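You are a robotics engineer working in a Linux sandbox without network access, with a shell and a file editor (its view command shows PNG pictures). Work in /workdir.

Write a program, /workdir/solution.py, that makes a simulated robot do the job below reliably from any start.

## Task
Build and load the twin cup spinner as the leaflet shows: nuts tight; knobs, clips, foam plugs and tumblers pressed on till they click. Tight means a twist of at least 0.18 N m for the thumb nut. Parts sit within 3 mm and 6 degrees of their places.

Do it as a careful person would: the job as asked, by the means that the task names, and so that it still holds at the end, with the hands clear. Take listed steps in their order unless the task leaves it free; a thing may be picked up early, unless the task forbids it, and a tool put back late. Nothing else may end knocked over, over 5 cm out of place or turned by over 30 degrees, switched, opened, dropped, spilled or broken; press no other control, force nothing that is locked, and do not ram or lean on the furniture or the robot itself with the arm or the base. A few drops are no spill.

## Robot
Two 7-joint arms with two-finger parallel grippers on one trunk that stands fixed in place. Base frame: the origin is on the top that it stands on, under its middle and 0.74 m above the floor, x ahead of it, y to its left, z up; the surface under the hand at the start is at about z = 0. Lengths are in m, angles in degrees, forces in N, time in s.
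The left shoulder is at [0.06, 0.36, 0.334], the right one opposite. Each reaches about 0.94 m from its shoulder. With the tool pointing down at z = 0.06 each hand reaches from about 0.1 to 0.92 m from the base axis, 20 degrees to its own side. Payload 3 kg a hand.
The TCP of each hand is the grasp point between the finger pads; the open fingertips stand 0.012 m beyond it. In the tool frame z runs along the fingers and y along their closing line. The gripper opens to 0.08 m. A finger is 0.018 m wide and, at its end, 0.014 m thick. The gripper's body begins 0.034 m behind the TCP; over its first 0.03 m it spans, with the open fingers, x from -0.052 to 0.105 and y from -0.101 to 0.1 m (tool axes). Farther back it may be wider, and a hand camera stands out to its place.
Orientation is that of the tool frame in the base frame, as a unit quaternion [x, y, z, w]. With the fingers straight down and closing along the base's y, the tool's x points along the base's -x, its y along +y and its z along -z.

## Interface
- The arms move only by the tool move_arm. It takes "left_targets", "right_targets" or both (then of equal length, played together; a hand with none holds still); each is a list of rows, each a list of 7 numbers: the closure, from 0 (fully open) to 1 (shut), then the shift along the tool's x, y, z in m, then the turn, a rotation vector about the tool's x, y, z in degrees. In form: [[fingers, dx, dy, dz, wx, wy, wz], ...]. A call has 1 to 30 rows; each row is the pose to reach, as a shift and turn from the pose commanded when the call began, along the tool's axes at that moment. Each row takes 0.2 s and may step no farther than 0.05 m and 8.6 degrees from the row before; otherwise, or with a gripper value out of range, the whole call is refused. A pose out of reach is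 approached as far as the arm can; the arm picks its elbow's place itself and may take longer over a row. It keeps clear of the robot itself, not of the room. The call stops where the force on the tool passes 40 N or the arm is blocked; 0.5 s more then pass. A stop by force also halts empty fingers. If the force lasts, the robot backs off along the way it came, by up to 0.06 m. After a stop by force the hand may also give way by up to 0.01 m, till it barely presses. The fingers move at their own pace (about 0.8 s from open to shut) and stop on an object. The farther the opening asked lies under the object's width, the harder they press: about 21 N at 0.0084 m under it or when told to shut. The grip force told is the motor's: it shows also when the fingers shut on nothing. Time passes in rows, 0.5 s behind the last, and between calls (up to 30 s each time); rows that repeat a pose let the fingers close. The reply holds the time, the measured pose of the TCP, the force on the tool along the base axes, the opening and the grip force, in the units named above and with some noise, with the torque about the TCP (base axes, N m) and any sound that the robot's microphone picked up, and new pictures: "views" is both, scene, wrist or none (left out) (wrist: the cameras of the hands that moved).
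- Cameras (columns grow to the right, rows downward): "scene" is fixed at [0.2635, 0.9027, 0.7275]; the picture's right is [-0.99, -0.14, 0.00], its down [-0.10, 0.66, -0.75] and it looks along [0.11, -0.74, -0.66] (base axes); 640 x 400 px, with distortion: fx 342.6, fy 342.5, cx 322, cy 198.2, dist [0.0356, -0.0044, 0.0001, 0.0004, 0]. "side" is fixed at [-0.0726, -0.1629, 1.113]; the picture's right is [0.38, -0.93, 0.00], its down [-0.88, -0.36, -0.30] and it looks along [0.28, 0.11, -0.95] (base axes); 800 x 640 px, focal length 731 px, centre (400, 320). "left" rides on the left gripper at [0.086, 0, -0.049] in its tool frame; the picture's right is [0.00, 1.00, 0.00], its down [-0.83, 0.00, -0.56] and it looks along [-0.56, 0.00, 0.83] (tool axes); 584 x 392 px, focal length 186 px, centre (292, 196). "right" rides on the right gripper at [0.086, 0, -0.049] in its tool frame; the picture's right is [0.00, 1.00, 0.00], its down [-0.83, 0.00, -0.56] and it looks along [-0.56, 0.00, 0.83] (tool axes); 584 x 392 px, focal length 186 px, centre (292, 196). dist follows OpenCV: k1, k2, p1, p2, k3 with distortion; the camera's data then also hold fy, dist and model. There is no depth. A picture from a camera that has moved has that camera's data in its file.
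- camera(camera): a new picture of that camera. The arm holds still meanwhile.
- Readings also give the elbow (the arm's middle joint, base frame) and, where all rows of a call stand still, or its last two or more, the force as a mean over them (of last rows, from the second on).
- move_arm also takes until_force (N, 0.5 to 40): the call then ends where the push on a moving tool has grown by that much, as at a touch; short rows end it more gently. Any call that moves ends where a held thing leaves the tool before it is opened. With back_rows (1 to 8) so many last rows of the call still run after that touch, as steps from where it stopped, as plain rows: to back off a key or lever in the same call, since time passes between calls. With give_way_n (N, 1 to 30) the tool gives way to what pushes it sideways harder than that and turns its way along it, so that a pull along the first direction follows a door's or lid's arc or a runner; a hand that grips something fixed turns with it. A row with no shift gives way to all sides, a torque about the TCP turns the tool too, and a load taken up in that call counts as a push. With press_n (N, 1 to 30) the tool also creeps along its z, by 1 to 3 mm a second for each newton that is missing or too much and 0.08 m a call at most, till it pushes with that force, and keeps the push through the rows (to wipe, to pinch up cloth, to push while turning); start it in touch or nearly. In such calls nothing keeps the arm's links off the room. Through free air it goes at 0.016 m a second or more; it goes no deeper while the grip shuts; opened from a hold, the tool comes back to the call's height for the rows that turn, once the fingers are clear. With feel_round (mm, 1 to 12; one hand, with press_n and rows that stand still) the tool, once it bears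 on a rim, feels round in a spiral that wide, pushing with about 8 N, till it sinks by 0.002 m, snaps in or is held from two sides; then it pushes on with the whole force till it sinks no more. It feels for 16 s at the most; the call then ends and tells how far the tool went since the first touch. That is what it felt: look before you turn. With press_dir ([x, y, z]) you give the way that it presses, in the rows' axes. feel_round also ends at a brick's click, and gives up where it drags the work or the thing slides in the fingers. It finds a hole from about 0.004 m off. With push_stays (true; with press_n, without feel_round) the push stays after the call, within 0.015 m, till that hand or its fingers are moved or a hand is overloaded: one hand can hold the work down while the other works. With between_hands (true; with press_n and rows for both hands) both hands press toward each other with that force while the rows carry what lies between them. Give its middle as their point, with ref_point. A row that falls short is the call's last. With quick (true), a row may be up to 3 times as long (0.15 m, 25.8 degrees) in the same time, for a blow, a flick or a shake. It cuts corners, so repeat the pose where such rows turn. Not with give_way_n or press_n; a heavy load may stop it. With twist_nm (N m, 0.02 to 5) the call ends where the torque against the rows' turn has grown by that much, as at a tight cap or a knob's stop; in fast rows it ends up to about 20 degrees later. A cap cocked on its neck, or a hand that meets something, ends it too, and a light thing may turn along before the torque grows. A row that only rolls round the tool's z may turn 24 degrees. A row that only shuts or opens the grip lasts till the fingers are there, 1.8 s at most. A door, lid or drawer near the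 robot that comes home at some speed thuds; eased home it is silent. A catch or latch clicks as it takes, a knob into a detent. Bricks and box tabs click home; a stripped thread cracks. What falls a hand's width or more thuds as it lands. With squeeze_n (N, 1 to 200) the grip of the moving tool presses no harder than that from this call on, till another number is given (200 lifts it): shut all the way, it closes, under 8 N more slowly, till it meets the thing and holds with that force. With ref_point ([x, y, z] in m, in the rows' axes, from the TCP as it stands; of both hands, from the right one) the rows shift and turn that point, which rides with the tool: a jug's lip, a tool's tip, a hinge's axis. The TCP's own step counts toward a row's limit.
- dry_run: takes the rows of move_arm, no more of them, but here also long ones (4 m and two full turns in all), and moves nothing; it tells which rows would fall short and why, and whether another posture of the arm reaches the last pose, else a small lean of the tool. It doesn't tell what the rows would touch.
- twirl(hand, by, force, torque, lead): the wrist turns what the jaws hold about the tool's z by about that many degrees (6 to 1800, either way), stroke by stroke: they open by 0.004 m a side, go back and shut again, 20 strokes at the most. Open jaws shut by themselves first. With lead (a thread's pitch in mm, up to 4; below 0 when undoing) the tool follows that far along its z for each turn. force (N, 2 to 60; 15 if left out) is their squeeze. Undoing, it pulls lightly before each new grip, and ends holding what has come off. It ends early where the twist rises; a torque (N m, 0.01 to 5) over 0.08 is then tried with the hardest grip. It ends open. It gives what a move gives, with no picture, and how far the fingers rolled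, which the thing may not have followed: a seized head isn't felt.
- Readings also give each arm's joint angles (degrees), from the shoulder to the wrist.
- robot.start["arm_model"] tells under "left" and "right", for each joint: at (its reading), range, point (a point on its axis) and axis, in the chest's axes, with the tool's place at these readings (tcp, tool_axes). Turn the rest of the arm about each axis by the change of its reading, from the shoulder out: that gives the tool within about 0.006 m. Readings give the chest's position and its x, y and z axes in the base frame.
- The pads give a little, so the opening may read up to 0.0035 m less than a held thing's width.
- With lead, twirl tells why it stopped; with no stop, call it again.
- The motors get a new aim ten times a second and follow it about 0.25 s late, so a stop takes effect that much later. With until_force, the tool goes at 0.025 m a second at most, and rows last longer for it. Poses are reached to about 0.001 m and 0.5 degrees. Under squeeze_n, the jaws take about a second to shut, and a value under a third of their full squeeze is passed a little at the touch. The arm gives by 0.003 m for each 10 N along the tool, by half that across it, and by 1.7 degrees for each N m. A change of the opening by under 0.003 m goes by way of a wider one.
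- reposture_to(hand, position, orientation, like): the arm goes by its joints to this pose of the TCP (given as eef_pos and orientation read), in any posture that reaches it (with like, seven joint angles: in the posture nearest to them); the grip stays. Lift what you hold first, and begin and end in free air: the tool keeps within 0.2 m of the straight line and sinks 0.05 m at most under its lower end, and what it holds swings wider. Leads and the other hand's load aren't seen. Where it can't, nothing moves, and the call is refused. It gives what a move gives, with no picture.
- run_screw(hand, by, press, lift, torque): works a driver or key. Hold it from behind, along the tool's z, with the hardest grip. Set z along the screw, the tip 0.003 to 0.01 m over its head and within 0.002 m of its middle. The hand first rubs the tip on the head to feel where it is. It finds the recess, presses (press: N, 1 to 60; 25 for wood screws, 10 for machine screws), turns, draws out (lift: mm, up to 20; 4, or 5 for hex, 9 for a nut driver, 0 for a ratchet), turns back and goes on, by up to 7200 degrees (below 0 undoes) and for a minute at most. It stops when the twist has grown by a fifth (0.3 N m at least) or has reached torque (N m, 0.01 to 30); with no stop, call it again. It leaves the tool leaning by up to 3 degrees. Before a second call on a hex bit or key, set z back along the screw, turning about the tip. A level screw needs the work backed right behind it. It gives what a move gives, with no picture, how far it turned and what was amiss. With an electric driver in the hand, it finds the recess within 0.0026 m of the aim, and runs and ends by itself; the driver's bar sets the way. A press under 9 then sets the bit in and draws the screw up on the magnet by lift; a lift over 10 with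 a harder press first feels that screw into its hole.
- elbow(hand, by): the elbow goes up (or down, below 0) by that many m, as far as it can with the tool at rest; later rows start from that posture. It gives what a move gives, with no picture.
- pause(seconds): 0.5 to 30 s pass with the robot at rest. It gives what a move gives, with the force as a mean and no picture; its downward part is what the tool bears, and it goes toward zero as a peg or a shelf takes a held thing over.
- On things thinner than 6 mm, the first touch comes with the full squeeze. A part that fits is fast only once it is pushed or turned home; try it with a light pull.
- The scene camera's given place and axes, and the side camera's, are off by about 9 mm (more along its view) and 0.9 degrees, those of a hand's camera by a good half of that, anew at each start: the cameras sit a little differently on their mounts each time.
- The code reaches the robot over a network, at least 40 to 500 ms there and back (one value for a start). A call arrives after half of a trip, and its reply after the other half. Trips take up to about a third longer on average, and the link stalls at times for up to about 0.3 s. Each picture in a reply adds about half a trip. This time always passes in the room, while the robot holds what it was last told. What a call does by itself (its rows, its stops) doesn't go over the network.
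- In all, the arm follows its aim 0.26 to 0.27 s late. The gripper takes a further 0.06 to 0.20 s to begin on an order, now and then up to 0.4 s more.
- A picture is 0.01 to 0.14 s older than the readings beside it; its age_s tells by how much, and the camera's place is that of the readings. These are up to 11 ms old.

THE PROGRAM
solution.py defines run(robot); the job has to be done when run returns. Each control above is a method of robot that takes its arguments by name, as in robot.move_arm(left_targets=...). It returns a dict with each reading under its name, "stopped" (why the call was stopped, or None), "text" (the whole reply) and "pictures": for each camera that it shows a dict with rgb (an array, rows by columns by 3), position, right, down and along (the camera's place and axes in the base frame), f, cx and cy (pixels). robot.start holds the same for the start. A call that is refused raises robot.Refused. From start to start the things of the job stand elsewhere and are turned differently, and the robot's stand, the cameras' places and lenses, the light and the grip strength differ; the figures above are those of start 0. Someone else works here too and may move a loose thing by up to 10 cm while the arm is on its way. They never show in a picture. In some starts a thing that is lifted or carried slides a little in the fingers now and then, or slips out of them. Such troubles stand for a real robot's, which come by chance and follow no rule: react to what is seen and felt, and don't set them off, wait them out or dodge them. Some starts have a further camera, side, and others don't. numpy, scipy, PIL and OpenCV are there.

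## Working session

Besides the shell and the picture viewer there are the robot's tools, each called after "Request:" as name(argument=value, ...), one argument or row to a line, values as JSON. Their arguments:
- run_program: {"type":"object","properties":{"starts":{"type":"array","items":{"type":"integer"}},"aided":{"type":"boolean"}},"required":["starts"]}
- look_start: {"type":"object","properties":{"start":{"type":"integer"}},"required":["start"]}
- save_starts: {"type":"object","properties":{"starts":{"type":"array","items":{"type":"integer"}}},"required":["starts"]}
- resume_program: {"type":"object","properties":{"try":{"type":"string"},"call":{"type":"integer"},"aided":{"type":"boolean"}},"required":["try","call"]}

Start 0 reads:
clock: 0.0
left_eef_pos: [0.5559, 0.065, 0.3353]
left_orientation: [0.0, 1.0, 0.0, 0.0]
left_force: [0.2, 1.0, -0.4]
left_torque: [0.01, 0.02, 0.0]
left_finger_gap: 0.08
left_grasp_force: 0.1
left_joint angles: [27.2, 4.9, 3.7, 111.9, -0.4, 63.2, 31.0]
left_elbow: [0.1549, 0.3046, 0.641]
right_eef_pos: [0.4775, -0.3411, 0.262]
right_orientation: [0.0, 1.0, 0.0, 0.0]
right_force: [0.4, -0.4, 0.4]
right_torque: [0.0, -0.01, 0.02]
right_finger_gap: 0.08
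right_grasp_force: 0.1
right_joint angles: [1.1, -16.9, 1.5, 148.2, 0.6, 48.7, 2.1]
right_elbow: [0.048, -0.359, 0.6603]
chest position: [-0.0002, 0.0003, 0.334]
chest axes: [[1.0, 0.0004, 0.0], [-0.0004, 1.0, 0.0], [0.0, 0.0, 1.0]]
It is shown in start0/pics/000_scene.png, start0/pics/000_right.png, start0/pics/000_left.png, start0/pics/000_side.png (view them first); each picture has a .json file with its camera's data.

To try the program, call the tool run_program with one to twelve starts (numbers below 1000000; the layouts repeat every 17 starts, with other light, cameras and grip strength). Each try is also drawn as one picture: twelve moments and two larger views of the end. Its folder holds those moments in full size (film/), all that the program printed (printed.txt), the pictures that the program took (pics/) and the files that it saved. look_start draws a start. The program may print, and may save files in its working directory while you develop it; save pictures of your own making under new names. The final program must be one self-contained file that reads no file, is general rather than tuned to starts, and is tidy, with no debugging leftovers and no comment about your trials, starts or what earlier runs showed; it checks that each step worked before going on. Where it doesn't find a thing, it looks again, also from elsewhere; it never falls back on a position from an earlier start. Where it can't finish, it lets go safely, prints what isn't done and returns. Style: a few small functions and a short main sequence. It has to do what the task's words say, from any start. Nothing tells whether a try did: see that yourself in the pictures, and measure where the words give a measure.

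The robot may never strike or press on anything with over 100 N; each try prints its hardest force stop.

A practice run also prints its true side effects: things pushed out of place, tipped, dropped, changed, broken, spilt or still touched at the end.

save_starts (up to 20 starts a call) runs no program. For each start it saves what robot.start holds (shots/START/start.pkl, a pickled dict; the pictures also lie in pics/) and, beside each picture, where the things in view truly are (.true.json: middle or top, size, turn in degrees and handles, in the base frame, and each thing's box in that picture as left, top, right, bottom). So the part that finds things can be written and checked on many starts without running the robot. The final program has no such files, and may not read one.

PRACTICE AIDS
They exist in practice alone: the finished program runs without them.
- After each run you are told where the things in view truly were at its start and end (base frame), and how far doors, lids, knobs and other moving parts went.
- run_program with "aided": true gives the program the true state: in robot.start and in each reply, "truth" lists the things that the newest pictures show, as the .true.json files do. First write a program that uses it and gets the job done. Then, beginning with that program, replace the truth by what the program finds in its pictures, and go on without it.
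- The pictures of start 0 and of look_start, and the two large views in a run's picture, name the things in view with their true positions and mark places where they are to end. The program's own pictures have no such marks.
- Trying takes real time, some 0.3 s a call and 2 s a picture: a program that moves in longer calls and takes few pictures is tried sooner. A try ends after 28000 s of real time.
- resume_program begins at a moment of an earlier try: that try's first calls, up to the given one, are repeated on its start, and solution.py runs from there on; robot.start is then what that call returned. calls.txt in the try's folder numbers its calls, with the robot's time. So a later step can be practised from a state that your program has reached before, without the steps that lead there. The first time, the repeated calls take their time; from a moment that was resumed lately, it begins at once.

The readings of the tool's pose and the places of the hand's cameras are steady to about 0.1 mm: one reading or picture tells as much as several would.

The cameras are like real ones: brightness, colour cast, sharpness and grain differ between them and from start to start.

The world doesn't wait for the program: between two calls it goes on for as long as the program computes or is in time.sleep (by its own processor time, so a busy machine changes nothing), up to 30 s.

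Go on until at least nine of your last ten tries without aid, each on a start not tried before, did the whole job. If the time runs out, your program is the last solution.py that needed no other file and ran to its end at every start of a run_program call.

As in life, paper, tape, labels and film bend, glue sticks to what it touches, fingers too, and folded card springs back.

```bash
cd /workdir && ls -laR . | head -100 && nproc && free -g && python3 -c "import numpy, scipy, cv2, PIL; print(numpy.__version__, scipy.__version__, cv2.__version__, PIL.__version__)"; python3 --version
```

```text
.:
total 16
drwxr-xr-x  4 agent agent 4096 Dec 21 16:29 .
drwxr-xr-x 22 root  root  4096 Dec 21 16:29 ..
drwxr-xr-x  2 agent agent 4096 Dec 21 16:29 pics
drwxr-xr-x  3 agent agent 4096 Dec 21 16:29 start0

./pics:
total 8
drwxr-xr-x 2 agent agent 4096 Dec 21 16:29 .
drwxr-xr-x 4 agent agent 4096 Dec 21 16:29 ..

./start0:
total 12
drwxr-xr-x 3 agent agent 4096 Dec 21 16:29 .
drwxr-xr-x 4 agent agent 4096 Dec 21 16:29 ..
drwxr-xr-x 2 agent agent 4096 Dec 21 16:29 pics

./start0/pics:
total 1600
drwxr-xr-x 2 agent agent   4096 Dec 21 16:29 .
drwxr-xr-x 3 agent agent   4096 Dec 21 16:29 ..
-rw-r--r-- 1 agent agent    194 Jan  1  1970 000_left.json
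-rw-r--r-- 1 agent agent 270728 Jan  1  1970 000_left.png
-rw-r--r-- 1 agent agent    195 Jan  1  1970 000_right.json
-rw-r--r-- 1 agent agent 268685 Jan  1  1970 000_right.png
-rw-r--r-- 1 agent agent    277 Jan  1  1970 000_scene.json
-rw-r--r-- 1 agent agent 339139 Jan  1  1970 000_scene.png
-rw-r--r-- 1 agent agent    195 Jan  1  1970 000_side.json
-rw-r--r-- 1 agent agent 727753 Jan  1  1970 000_side.png
2
               total        used        free      shared  buff/cache   available
Mem:               3           0           3           0           0           3
Swap:              0           0           0
2.3.5 1.16.1 4.12.0 12.3.0
Python 3.13.15
```

View /workdir/start0/pics/000_scene.png

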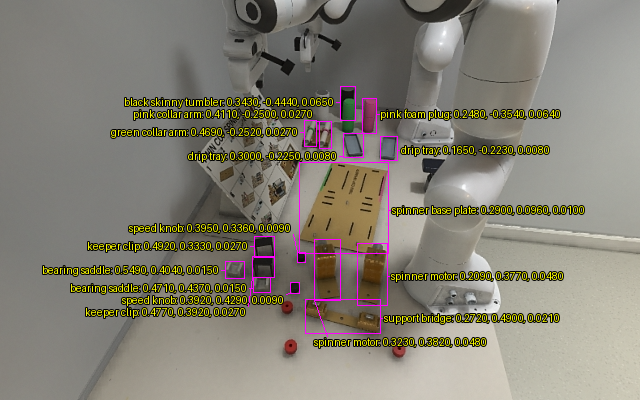

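View /workdir/start0/pics/000_side.png

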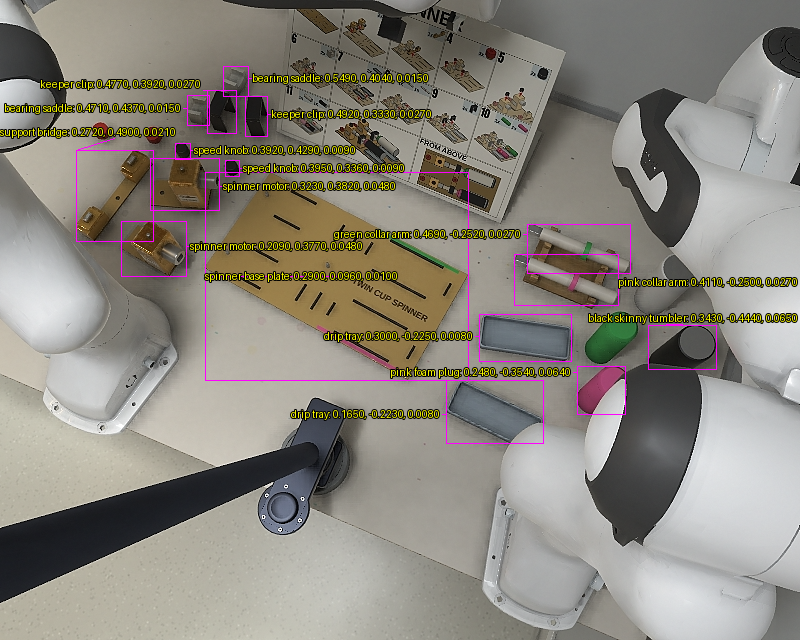

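View /workdir/start0/pics/000_left.png

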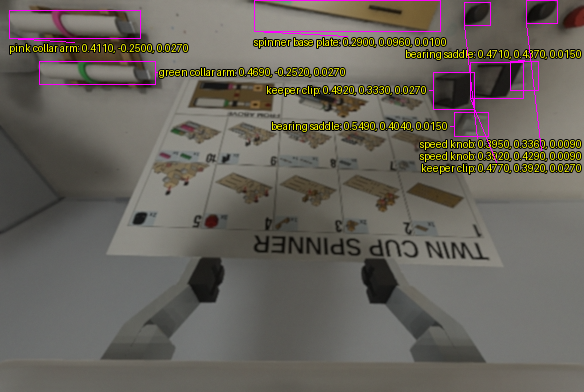

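View /workdir/start0/pics/000_right.png

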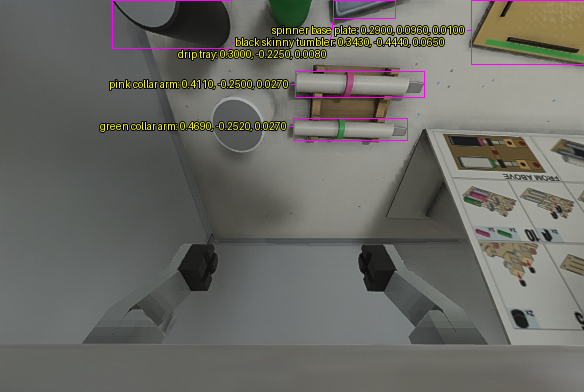

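Request:
save_starts(
  starts=[0,1,2,3,4,5,6,7,8,9,10,11,12,13,14,15,16],
)

```text
shots/0: start.pkl, pics/000_scene.true.json, pics/000_right.true.json, pics/000_left.true.json, pics/000_side.true.json
shots/1: start.pkl, pics/000_scene.true.json, pics/000_right.true.json, pics/000_left.true.json, pics/000_side.true.json
shots/2: start.pkl, pics/000_scene.true.json, pics/000_right.true.json, pics/000_left.true.json, pics/000_side.true.json
shots/3: start.pkl, pics/000_scene.true.json, pics/000_right.true.json, pics/000_left.true.json, pics/000_side.true.json
shots/4: start.pkl, pics/000_scene.true.json, pics/000_right.true.json, pics/000_left.true.json, pics/000_side.true.json
shots/5: start.pkl, pics/000_scene.true.json, pics/000_right.true.json, pics/000_left.true.json, pics/000_side.true.json
shots/6: start.pkl, pics/000_scene.true.json, pics/000_right.true.json, pics/000_left.true.json, pics/000_side.true.json
shots/7: start.pkl, pics/000_scene.true.json, pics/000_right.true.json, pics/000_left.true.json, pics/000_side.true.json
shots/8: start.pkl, pics/000_scene.true.json, pics/000_right.true.json, pics/000_left.true.json, pics/000_side.true.json
shots/9: start.pkl, pics/000_scene.true.json, pics/000_right.true.json, pics/000_left.true.json, pics/000_side.true.json
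shots/10: start.pkl, pics/000_scene.true.json, pics/000_right.true.json, pics/000_left.true.json, pics/000_side.true.json
shots/11: start.pkl, pics/000_scene.true.json, pics/000_right.true.json, pics/000_left.true.json, pics/000_side.true.json
shots/12: start.pkl, pics/000_scene.true.json, pics/000_right.true.json, pics/000_left.true.json, pics/000_side.true.json
shots/13: start.pkl, pics/000_scene.true.json, pics/000_right.true.json, pics/000_left.true.json, pics/000_side.true.json
shots/14: start.pkl, pics/000_scene.true.json, pics/000_right.true.json, pics/000_left.true.json, pics/000_side.true.json
shots/15: start.pkl, pics/000_scene.true.json, pics/000_right.true.json, pics/000_left.true.json, pics/000_side.true.json
shots/16: start.pkl, pics/000_scene.true.json, pics/000_right.true.json, pics/000_left.true.json, pics/000_side.true.json
```

```bash
cd /workdir && cat start0/pics/*.json
```

```text
{"position": [0.47, 0.0642, 0.3843], "right": [-0.0015, 1.0, -0.0008], "down": [0.8273, 0.0016, 0.5618], "along": [0.5618, 0.0002, -0.8273], "f": 185.6, "cx": 292.0, "cy": 196.0, "age_s": 0.032}{"position": [0.3911, -0.3406, 0.3116], "right": [-0.0014, 1.0, -0.0008], "down": [0.8272, 0.0016, 0.562], "along": [0.562, 0.0001, -0.8272], "f": 185.6, "cx": 292.0, "cy": 196.0, "age_s": 0.037}{"position": [0.2635, 0.9027, 0.7275], "right": [-0.9896, -0.1437, 0.0], "down": [-0.0951, 0.6553, -0.7494], "along": [0.1077, -0.7416, -0.6622], "f": 342.6, "cx": 322.0, "cy": 198.2, "fy": 342.5, "dist": [0.0356, -0.0044, 0.0001, 0.0004, 0], "model": "radial", "age_s": 0.015}{"position": [-0.0726, -0.1629, 1.113], "right": [0.3767, -0.9263, 0.0], "down": [-0.883, -0.3591, -0.3023], "along": [0.28, 0.1139, -0.9532], "f": 730.7, "cx": 400.0, "cy": 320.0, "age_s": 0.02}
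```

```bash
cd /workdir && ls -la shots/0 shots/0/pics; cat shots/0/pics/000_side.true.json; echo; python3 -c "
import pickle
d=pickle.load(open('shots/0/start.pkl','rb'))
for k,v in d.items():
    if k=='pictures':
        for c,p in v.items(): print(c,{a:(b if a!='rgb' else b.shape) for a,b in p.items()})
    else: print(k,repr(v))
"
```

```text
shots/0:
total 3612
drwxr-xr-x  3 agent agent    4096 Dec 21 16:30 .
drwxr-xr-x 19 agent agent    4096 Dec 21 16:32 ..
drwxr-xr-x  2 agent agent    4096 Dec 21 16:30 pics
-rw-r--r--  1 agent agent 3682697 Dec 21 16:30 start.pkl

shots/0/pics:
total 1576
drwxr-xr-x 2 agent agent   4096 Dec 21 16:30 .
drwxr-xr-x 3 agent agent   4096 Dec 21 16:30 ..
-rw-r--r-- 1 agent agent    194 Jan  1  1970 000_left.json
-rw-r--r-- 1 agent agent 261752 Jan  1  1970 000_left.png
-rw-r--r-- 1 agent agent   2562 Jan  1  1970 000_left.true.json
-rw-r--r-- 1 agent agent    195 Jan  1  1970 000_right.json
-rw-r--r-- 1 agent agent 271339 Jan  1  1970 000_right.png
-rw-r--r-- 1 agent agent   2456 Jan  1  1970 000_right.true.json
-rw-r--r-- 1 agent agent    277 Jan  1  1970 000_scene.json
-rw-r--r-- 1 agent agent 318426 Jan  1  1970 000_scene.png
-rw-r--r-- 1 agent agent   2784 Jan  1  1970 000_scene.true.json
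-rw-r--r-- 1 agent agent    195 Jan  1  1970 000_side.json
-rw-r--r-- 1 agent agent 712883 Jan  1  1970 000_side.png
-rw-r--r-- 1 agent agent   2780 Jan  1  1970 000_side.true.json
{"time_s": 0.0, "things": [{"name": "spinner base plate", "centre": [0.29, 0.096, 0.01], "size": [0.38, 0.2, 0.02], "yaw": -97.0, "tilt": 0, "foot_top_z": [0.0, 0.02], "box": [205, 172, 468, 380]}, {"name": "support bridge", "centre": [0.272, 0.49, 0.021], "size": [0.024, 0.166, 0.042], "yaw": -97.0, "tilt": 0, "foot_top_z": [0.0, 0.042], "box": [76, 150, 153, 241]}, {"name": "spinner motor", "centre": [0.209, 0.377, 0.048], "size": [0.124, 0.048, 0.096], "yaw": -98.0, "tilt": 0, "foot_top_z": [0.0, 0.096], "box": [121, 221, 186, 276]}, {"name": "bearing saddle", "centre": [0.471, 0.437, 0.015], "size": [0.024, 0.036, 0.03], "yaw": -81.0, "tilt": 0, "foot_top_z": [0.0, 0.03], "box": [187, 95, 209, 125]}, {"name": "drip tray", "centre": [0.165, -0.223, 0.008], "size": [0.14, 0.054, 0.016], "yaw": -94.0, "tilt": 0, "foot_top_z": [0.0, 0.016], "box": [446, 380, 543, 443]}, {"name": "pink collar arm", "centre": [0.411, -0.25, 0.027], "size": [0.03, 0.03, 0.17], "yaw": 178.0, "tilt": 90, "foot_top_z": [0.011, 0.043], "box": [514, 254, 618, 305]}, {"name": "spinner motor", "centre": [0.323, 0.382, 0.048], "size": [0.124, 0.048, 0.096], "yaw": -73.0, "tilt": 0, "foot_top_z": [0.0, 0.096], "box": [150, 158, 219, 210]}, {"name": "bearing saddle", "centre": [0.549, 0.404, 0.015], "size": [0.024, 0.036, 0.03], "yaw": -91.0, "tilt": 0, "foot_top_z": [0.0, 0.03], "box": [223, 66, 248, 96]}, {"name": "drip tray", "centre": [0.3, -0.225, 0.008], "size": [0.14, 0.054, 0.016], "yaw": -77.0, "tilt": 0, "foot_top_z": [0.0, 0.016], "box": [479, 314, 571, 361]}, {"name": "green collar arm", "centre": [0.469, -0.252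, 0.027], "size": [0.03, 0.03, 0.17], "yaw": -2.0, "tilt": 90, "foot_top_z": [0.011, 0.043], "box": [527, 224, 630, 273]}, {"name": "speed knob", "centre": [0.395, 0.336, 0.009], "size": [0.022, 0.022, 0.018], "yaw": -102.0, "tilt": 0, "foot_top_z": [0.0, 0.018], "box": [225, 160, 239, 176]}, {"name": "keeper clip", "centre": [0.492, 0.333, 0.027], "size": [0.024, 0.046, 0.053], "yaw": -70.0, "tilt": 0, "foot_top_z": [0.0, 0.053], "box": [245, 96, 267, 136]}, {"name": "pink foam plug", "centre": [0.248, -0.354, 0.064], "size": [0.046, 0.046, 0.128], "yaw": -84.0, "tilt": 0, "foot_top_z": [0.0, 0.128], "box": [577, 366, 625, 414]}, {"name": "black skinny tumbler", "centre": [0.343, -0.444, 0.065], "size": [0.054, 0.053, 0.13], "yaw": -110.0, "tilt": 0, "foot_top_z": [0.0, 0.13], "box": [648, 325, 716, 369]}, {"name": "speed knob", "centre": [0.392, 0.429, 0.009], "size": [0.022, 0.022, 0.018], "yaw": -91.0, "tilt": 0, "foot_top_z": [0.0, 0.018], "box": [175, 143, 190, 159]}, {"name": "keeper clip", "centre": [0.477, 0.392, 0.027], "size": [0.024, 0.046, 0.053], "yaw": -84.0, "tilt": 0, "foot_top_z": [0.0, 0.053], "box": [207, 90, 236, 133]}]}
stopped None
text 'clock: 0.0\nleft_eef_pos: [0.5559, 0.065, 0.3353]\nleft_orientation: [0.0, 1.0, 0.0, 0.0]\nleft_force: [0.2, 1.0, -0.4]\nleft_torque: [0.01, 0.02, 0.0]\nleft_finger_gap: 0.08\nleft_grasp_force: 0.1\nleft_joint angles: [27.2, 4.9, 3.7, 111.9, -0.4, 63.2, 31.0]\nleft_elbow: [0.1549, 0.3046, 0.641]\nright_eef_pos: [0.4775, -0.3411, 0.262]\nright_orientation: [0.0, 1.0, 0.0, 0.0]\nright_force: [0.4, -0.4, 0.4]\nright_torque: [0.0, -0.01, 0.02]\nright_finger_gap: 0.08\nright_grasp_force: 0.1\nright_joint angles: [1.1, -16.9, 1.5, 148.2, 0.6, 48.7, 2.1]\nright_elbow: [0.048, -0.359, 0.6603]\nchest position: [-0.0002, 0.0003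, 0.334]\nchest axes: [[1.0, 0.0004, 0.0], [-0.0004, 1.0, 0.0], [0.0, 0.0, 1.0]]'
clock 0.0
left_eef_pos [0.5559, 0.065, 0.3353]
left_orientation [0.0, 1.0, 0.0, 0.0]
left_force [0.2, 1.0, -0.4]
left_torque [0.01, 0.02, 0.0]
left_finger_gap 0.08
left_grasp_force 0.1
left_joint angles [27.2, 4.9, 3.7, 111.9, -0.4, 63.2, 31.0]
left_elbow [0.1549, 0.3046, 0.641]
right_eef_pos [0.4775, -0.3411, 0.262]
right_orientation [0.0, 1.0, 0.0, 0.0]
right_force [0.4, -0.4, 0.4]
right_torque [0.0, -0.01, 0.02]
right_finger_gap 0.08
right_grasp_force 0.1
right_joint angles [1.1, -16.9, 1.5, 148.2, 0.6, 48.7, 2.1]
right_elbow [0.048, -0.359, 0.6603]
chest position [-0.0002, 0.0003, 0.334]
chest axes [[1.0, 0.0004, 0.0], [-0.0004, 1.0, 0.0], [0.0, 0.0, 1.0]]
scene {'position': array([0.2635, 0.9027, 0.7275]), 'right': array([-0.9896, -0.1437,  0.    ]), 'down': array([-0.0951,  0.6553, -0.7494]), 'along': array([ 0.1077, -0.7416, -0.6622]), 'f': 342.6, 'cx': 322.0, 'cy': 198.2, 'fy': 342.5, 'dist': array([ 0.0356, -0.0044,  0.0001,  0.0004,  0.    ]), 'model': 'radial', 'age_s': 0.015, 'rgb': (400, 640, 3)}
right {'position': array([ 0.3911, -0.3406,  0.3116]), 'right': array([-1.4e-03,  1.0e+00, -8.0e-04]), 'down': array([0.8272, 0.0016, 0.562 ]), 'along': array([ 5.620e-01,  1.000e-04, -8.272e-01]), 'f': 185.6, 'cx': 292.0, 'cy': 196.0, 'age_s': 0.037, 'rgb': (392, 584, 3)}
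left {'position': array([0.47  , 0.0642, 0.3843]), 'right': array([-1.5e-03,  1.0e+00, -8.0e-04]), 'down': array([0.8273, 0.0016, 0.5618]), 'along': array([ 5.618e-01,  2.000e-04, -8.273e-01]), 'f': 185.6, 'cx': 292.0, 'cy': 196.0, 'age_s': 0.032, 'rgb': (392, 584, 3)}
side {'position': array([-0.0726, -0.1629,  1.113 ]), 'right': array([ 0.3767, -0.9263,  0.    ]), 'down': array([-0.883 , -0.3591, -0.3023]), 'along': array([ 0.28  ,  0.1139, -0.9532]), 'f': 730.7, 'cx': 400.0, 'cy': 320.0, 'age_s': 0.02, 'rgb': (640, 800, 3)}
arm_model {'left': {'at': [27.16, 4.94, 3.72, 111.87, -0.36, 63.19, 31.05], 'range': [[-164.0, 164.0], [-99.0, 99.0], [-164.0, 164.0], [6.0, 174.0], [-164.0, 164.0], [-33.0, 179.0], [-209.0, 119.0]], 'point': [[0.06, 0.36, 0.0], [0.06, 0.36, 0.0], [0.0842, 0.3476, 0.3149], [0.1548, 0.3054, 0.3078], [0.4806, 0.11, 0.2082], [0.4806, 0.11, 0.2082], [0.556, 0.0646, 0.1012]], 'axis': [[0.0, 0.0, -1.0], [0.4564, 0.8898, 0.0], [-0.0767, 0.0393, -0.9963], [0.513, 0.8584, -0.0056], [-0.7649, 0.46, 0.4509], [0.5154, 0.857, 0.0], [-0.0001, 0.0001, 1.0]], 'slides': [False, False, False, False, False, False, False], 'tcp': [0.5561, 0.0646, 0.0012], 'tool_axes': [[-1.0, -0.0004, -0.0001], [-0.0004, 1.0, -0.0001], [0.0001, -0.0001, -1.0]]}, 'right': {'at': [1.05, -16.93, 1.54, 148.21, 0.6, 48.72, 2.11], 'range': [[-164.0, 164.0], [-99.0, 99.0], [-164.0, 164.0], [6.0, 174.0], [-164.0, 164.0], [-33.0, 179.0], [-209.0, 119.0]], 'point': [[0.06, -0.36, 0.0], [0.06, -0.36, 0.0], [-0.032, -0.3617, 0.3023], [0.0468, -0.358, 0.3264], [0.3895, -0.3444, 0.135], [0.3895, -0.3444, 0.135], [0.4775, -0.3411, 0.028]], 'axis': [[0.0, 0.0, 1.0], [-0.0184, 0.9998, 0.0], [-0.2912, -0.0054, 0.9566], [-0.044, 0.999, -0.0078], [0.751, 0.0279, -0.6598], [-0.0372, 0.9993, 0.0], [-0.0001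, 0.0, -1.0]], 'slides': [False, False, False, False, False, False, False], 'tcp': [0.4775, -0.3411, -0.072], 'tool_axes': [[-1.0, -0.0004, 0.0001], [-0.0004, 1.0, 0.0], [-0.0001, 0.0, -1.0]]}}
```

```bash
cd /workdir && mkdir -p v && python3 -c "
from PIL import Image
im=Image.open('shots/0/pics/000_side.png'); 
im.crop((270,0,580,230)).resize((1550,1150),Image.LANCZOS).save('v/a.png')
im.crop((60,50,300,290)).resize((1200,1200),Image.LANCZOS).save('v/b.png')
im.crop((430,200,730,460)).resize((1200,1040),Image.LANCZOS).save('v/c.png')
im=Image.open('shots/0/pics/000_scene.png'); 
im.crop((190,70,440,370)).resize((1000,1200),Image.LANCZOS).save('v/d.png')
"
python3 - <<'E'
import json,glob
for s in range(17):
    T={}
    for f in glob.glob(f'/workdir/shots/{s}/pics/*.true.json'):
        for t in json.load(open(f))['things']:
            T[(t['name'],tuple(t['centre']))]=t
    print(s,[f.split('_')[-1][:-10] for f in glob.glob(f'/workdir/shots/{s}/pics/*.true.json')])
    if s<4:
      for k in sorted(T): print('   ',k[0],k[1],T[k]['size'],T[k]['yaw'],T[k]['tilt'], {a:b for a,b in T[k].items() if a not in ('name','centre','size','yaw','tilt','box','foot_top_z')})
E
```

```text
0 ['side', 'scene', 'right', 'left']
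    bearing saddle (0.471, 0.437, 0.015) [0.024, 0.036, 0.03] -81.0 0 {}
    bearing saddle (0.549, 0.404, 0.015) [0.024, 0.036, 0.03] -91.0 0 {}
    black skinny tumbler (0.343, -0.444, 0.065) [0.054, 0.053, 0.13] -110.0 0 {}
    drip tray (0.165, -0.223, 0.008) [0.14, 0.054, 0.016] -94.0 0 {}
    drip tray (0.3, -0.225, 0.008) [0.14, 0.054, 0.016] -77.0 0 {}
    green collar arm (0.469, -0.252, 0.027) [0.03, 0.03, 0.17] -2.0 90 {}
    keeper clip (0.477, 0.392, 0.027) [0.024, 0.046, 0.053] -84.0 0 {}
    keeper clip (0.492, 0.333, 0.027) [0.024, 0.046, 0.053] -70.0 0 {}
    pink collar arm (0.411, -0.25, 0.027) [0.03, 0.03, 0.17] 178.0 90 {}
    pink foam plug (0.248, -0.354, 0.064) [0.046, 0.046, 0.128] -84.0 0 {}
    speed knob (0.392, 0.429, 0.009) [0.022, 0.022, 0.018] -91.0 0 {}
    speed knob (0.395, 0.336, 0.009) [0.022, 0.022, 0.018] -102.0 0 {}
    spinner base plate (0.29, 0.096, 0.01) [0.38, 0.2, 0.02] -97.0 0 {}
    spinner motor (0.209, 0.377, 0.048) [0.124, 0.048, 0.096] -98.0 0 {}
    spinner motor (0.323, 0.382, 0.048) [0.124, 0.048, 0.096] -73.0 0 {}
    support bridge (0.272, 0.49, 0.021) [0.024, 0.166, 0.042] -97.0 0 {}
1 ['side', 'scene', 'right', 'left']
    bearing saddle (0.469, 0.437, 0.015) [0.024, 0.036, 0.03] -106.0 0 {}
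    bearing saddle (0.485, 0.504, 0.015) [0.024, 0.036, 0.03] -115.0 0 {}
    black skinny tumbler (0.333, -0.444, 0.065) [0.054, 0.053, 0.13] -108.0 0 {}
    drip tray (0.183, -0.233, 0.008) [0.14, 0.054, 0.016] -109.0 0 {}
    drip tray (0.325, -0.227, 0.008) [0.14, 0.054, 0.016] -80.0 0 {}
    green collar arm (0.504, -0.228, 0.027) [0.03, 0.03, 0.17] 2.0 90 {}
    keeper clip (0.483, 0.313, 0.027) [0.024, 0.046, 0.053] -87.0 0 {}
    keeper clip (0.513, 0.379, 0.027) [0.024, 0.046, 0.053] -129.0 0 {}
    pink collar arm (0.446, -0.23, 0.027) [0.03, 0.03, 0.17] -178.0 90 {}
    pink foam plug (0.247, -0.373, 0.064) [0.046, 0.046, 0.128] -128.0 0 {}
    speed knob (0.4, 0.394, 0.009) [0.022, 0.022, 0.018] -102.0 0 {}
    speed knob (0.482, 0.2, 0.009) [0.022, 0.022, 0.018] -110.0 0 {}
    spinner base plate (0.288, 0.081, 0.01) [0.38, 0.2, 0.02] -76.0 0 {}
    spinner motor (0.218, 0.377, 0.048) [0.124, 0.048, 0.096] -62.0 0 {}
    spinner motor (0.321, 0.4, 0.048) [0.124, 0.048, 0.096] -89.0 0 {}
    support bridge (0.31, 0.501, 0.021) [0.024, 0.166, 0.042] -86.0 0 {}
2 ['side', 'scene', 'right', 'left']
    bearing saddle (0.486, 0.035, 0.015) [0.024, 0.036, 0.03] -93.0 0 {}
    bearing saddle (0.505, -0.021, 0.015) [0.024, 0.036, 0.03] -94.0 0 {}
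    black skinny tumbler (0.224, -0.938, 0.065) [0.054, 0.053, 0.13] -120.0 0 {}
    drip tray (0.122, -0.699, 0.008) [0.14, 0.054, 0.016] -77.0 0 {}
    drip tray (0.265, -0.72, 0.008) [0.14, 0.054, 0.016] -75.0 0 {}
    green collar arm (0.509, -0.748, 0.027) [0.03, 0.03, 0.17] -4.0 90 {}
    keeper clip (0.511, -0.165, 0.027) [0.024, 0.046, 0.053] -99.0 0 {}
    keeper clip (0.597, -0.148, 0.027) [0.024, 0.046, 0.053] -74.0 0 {}
    pink collar arm (0.451, -0.744, 0.027) [0.03, 0.03, 0.17] 176.0 90 {}
    pink foam plug (0.166, -0.826, 0.064) [0.046, 0.046, 0.128] -65.0 0 {}
    speed knob (0.291, -0.129, 0.009) [0.022, 0.022, 0.018] -58.0 0 {}
    speed knob (0.425, -0.124, 0.009) [0.022, 0.022, 0.018] -114.0 0 {}
    spinner base plate (0.354, -0.407, 0.01) [0.38, 0.2, 0.02] -90.0 0 {}
    spinner motor (0.18, -0.185, 0.048) [0.124, 0.048, 0.096] -68.0 0 {}
    spinner motor (0.353, -0.127, 0.048) [0.124, 0.048, 0.096] -86.0 0 {}
    support bridge (0.193, 0.001, 0.021) [0.024, 0.166, 0.042] -91.0 0 {}
3 ['side', 'scene', 'right', 'left']
    bearing saddle (0.45, 0.175, 0.015) [0.024, 0.036, 0.03] -90.0 0 {}
    bearing saddle (0.56, 0.145, 0.015) [0.024, 0.036, 0.03] -79.0 0 {}
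    black skinny tumbler (0.318, -0.725, 0.065) [0.054, 0.053, 0.13] -101.0 0 {}
    drip tray (0.262, -0.502, 0.008) [0.14, 0.054, 0.016] -96.0 0 {}
    drip tray (0.356, -0.533, 0.008) [0.14, 0.054, 0.016] -94.0 0 {}
    green collar arm (0.532, -0.573, 0.027) [0.03, 0.03, 0.17] -21.0 90 {}
    keeper clip (0.475, 0.094, 0.027) [0.024, 0.046, 0.053] -84.0 0 {}
    keeper clip (0.478, 0.044, 0.027) [0.024, 0.046, 0.053] -84.0 0 {}
    pink collar arm (0.478, -0.553, 0.027) [0.03, 0.03, 0.17] 159.0 90 {}
    pink foam plug (0.208, -0.621, 0.064) [0.046, 0.046, 0.128] -111.0 0 {}
    speed knob (0.413, 0.068, 0.009) [0.022, 0.022, 0.018] -106.0 0 {}
    speed knob (0.422, 0.027, 0.009) [0.022, 0.022, 0.018] -87.0 0 {}
    spinner base plate (0.371, -0.203, 0.01) [0.38, 0.2, 0.02] -98.0 0 {}
    spinner motor (0.185, 0.054, 0.048) [0.124, 0.048, 0.096] -109.0 0 {}
    spinner motor (0.329, 0.082, 0.048) [0.124, 0.048, 0.096] -91.0 0 {}
    support bridge (0.277, 0.191, 0.021) [0.024, 0.166, 0.042] -91.0 0 {}
4 ['side', 'scene', 'right', 'left']
5 ['side', 'scene', 'right', 'left']
6 ['side', 'scene', 'right', 'left']
7 ['side', 'scene', 'right', 'left']
8 ['side', 'scene', 'right', 'left']
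9 ['side', 'scene', 'right', 'left']
10 ['side', 'scene', 'right', 'left']
11 ['side', 'scene', 'right', 'left']
12 ['side', 'scene', 'right', 'left']
13 ['side', 'scene', 'right', 'left']
14 ['side', 'scene', 'right', 'left']
15 ['side', 'scene', 'right', 'left']
16 ['side', 'scene', 'right', 'left']
```

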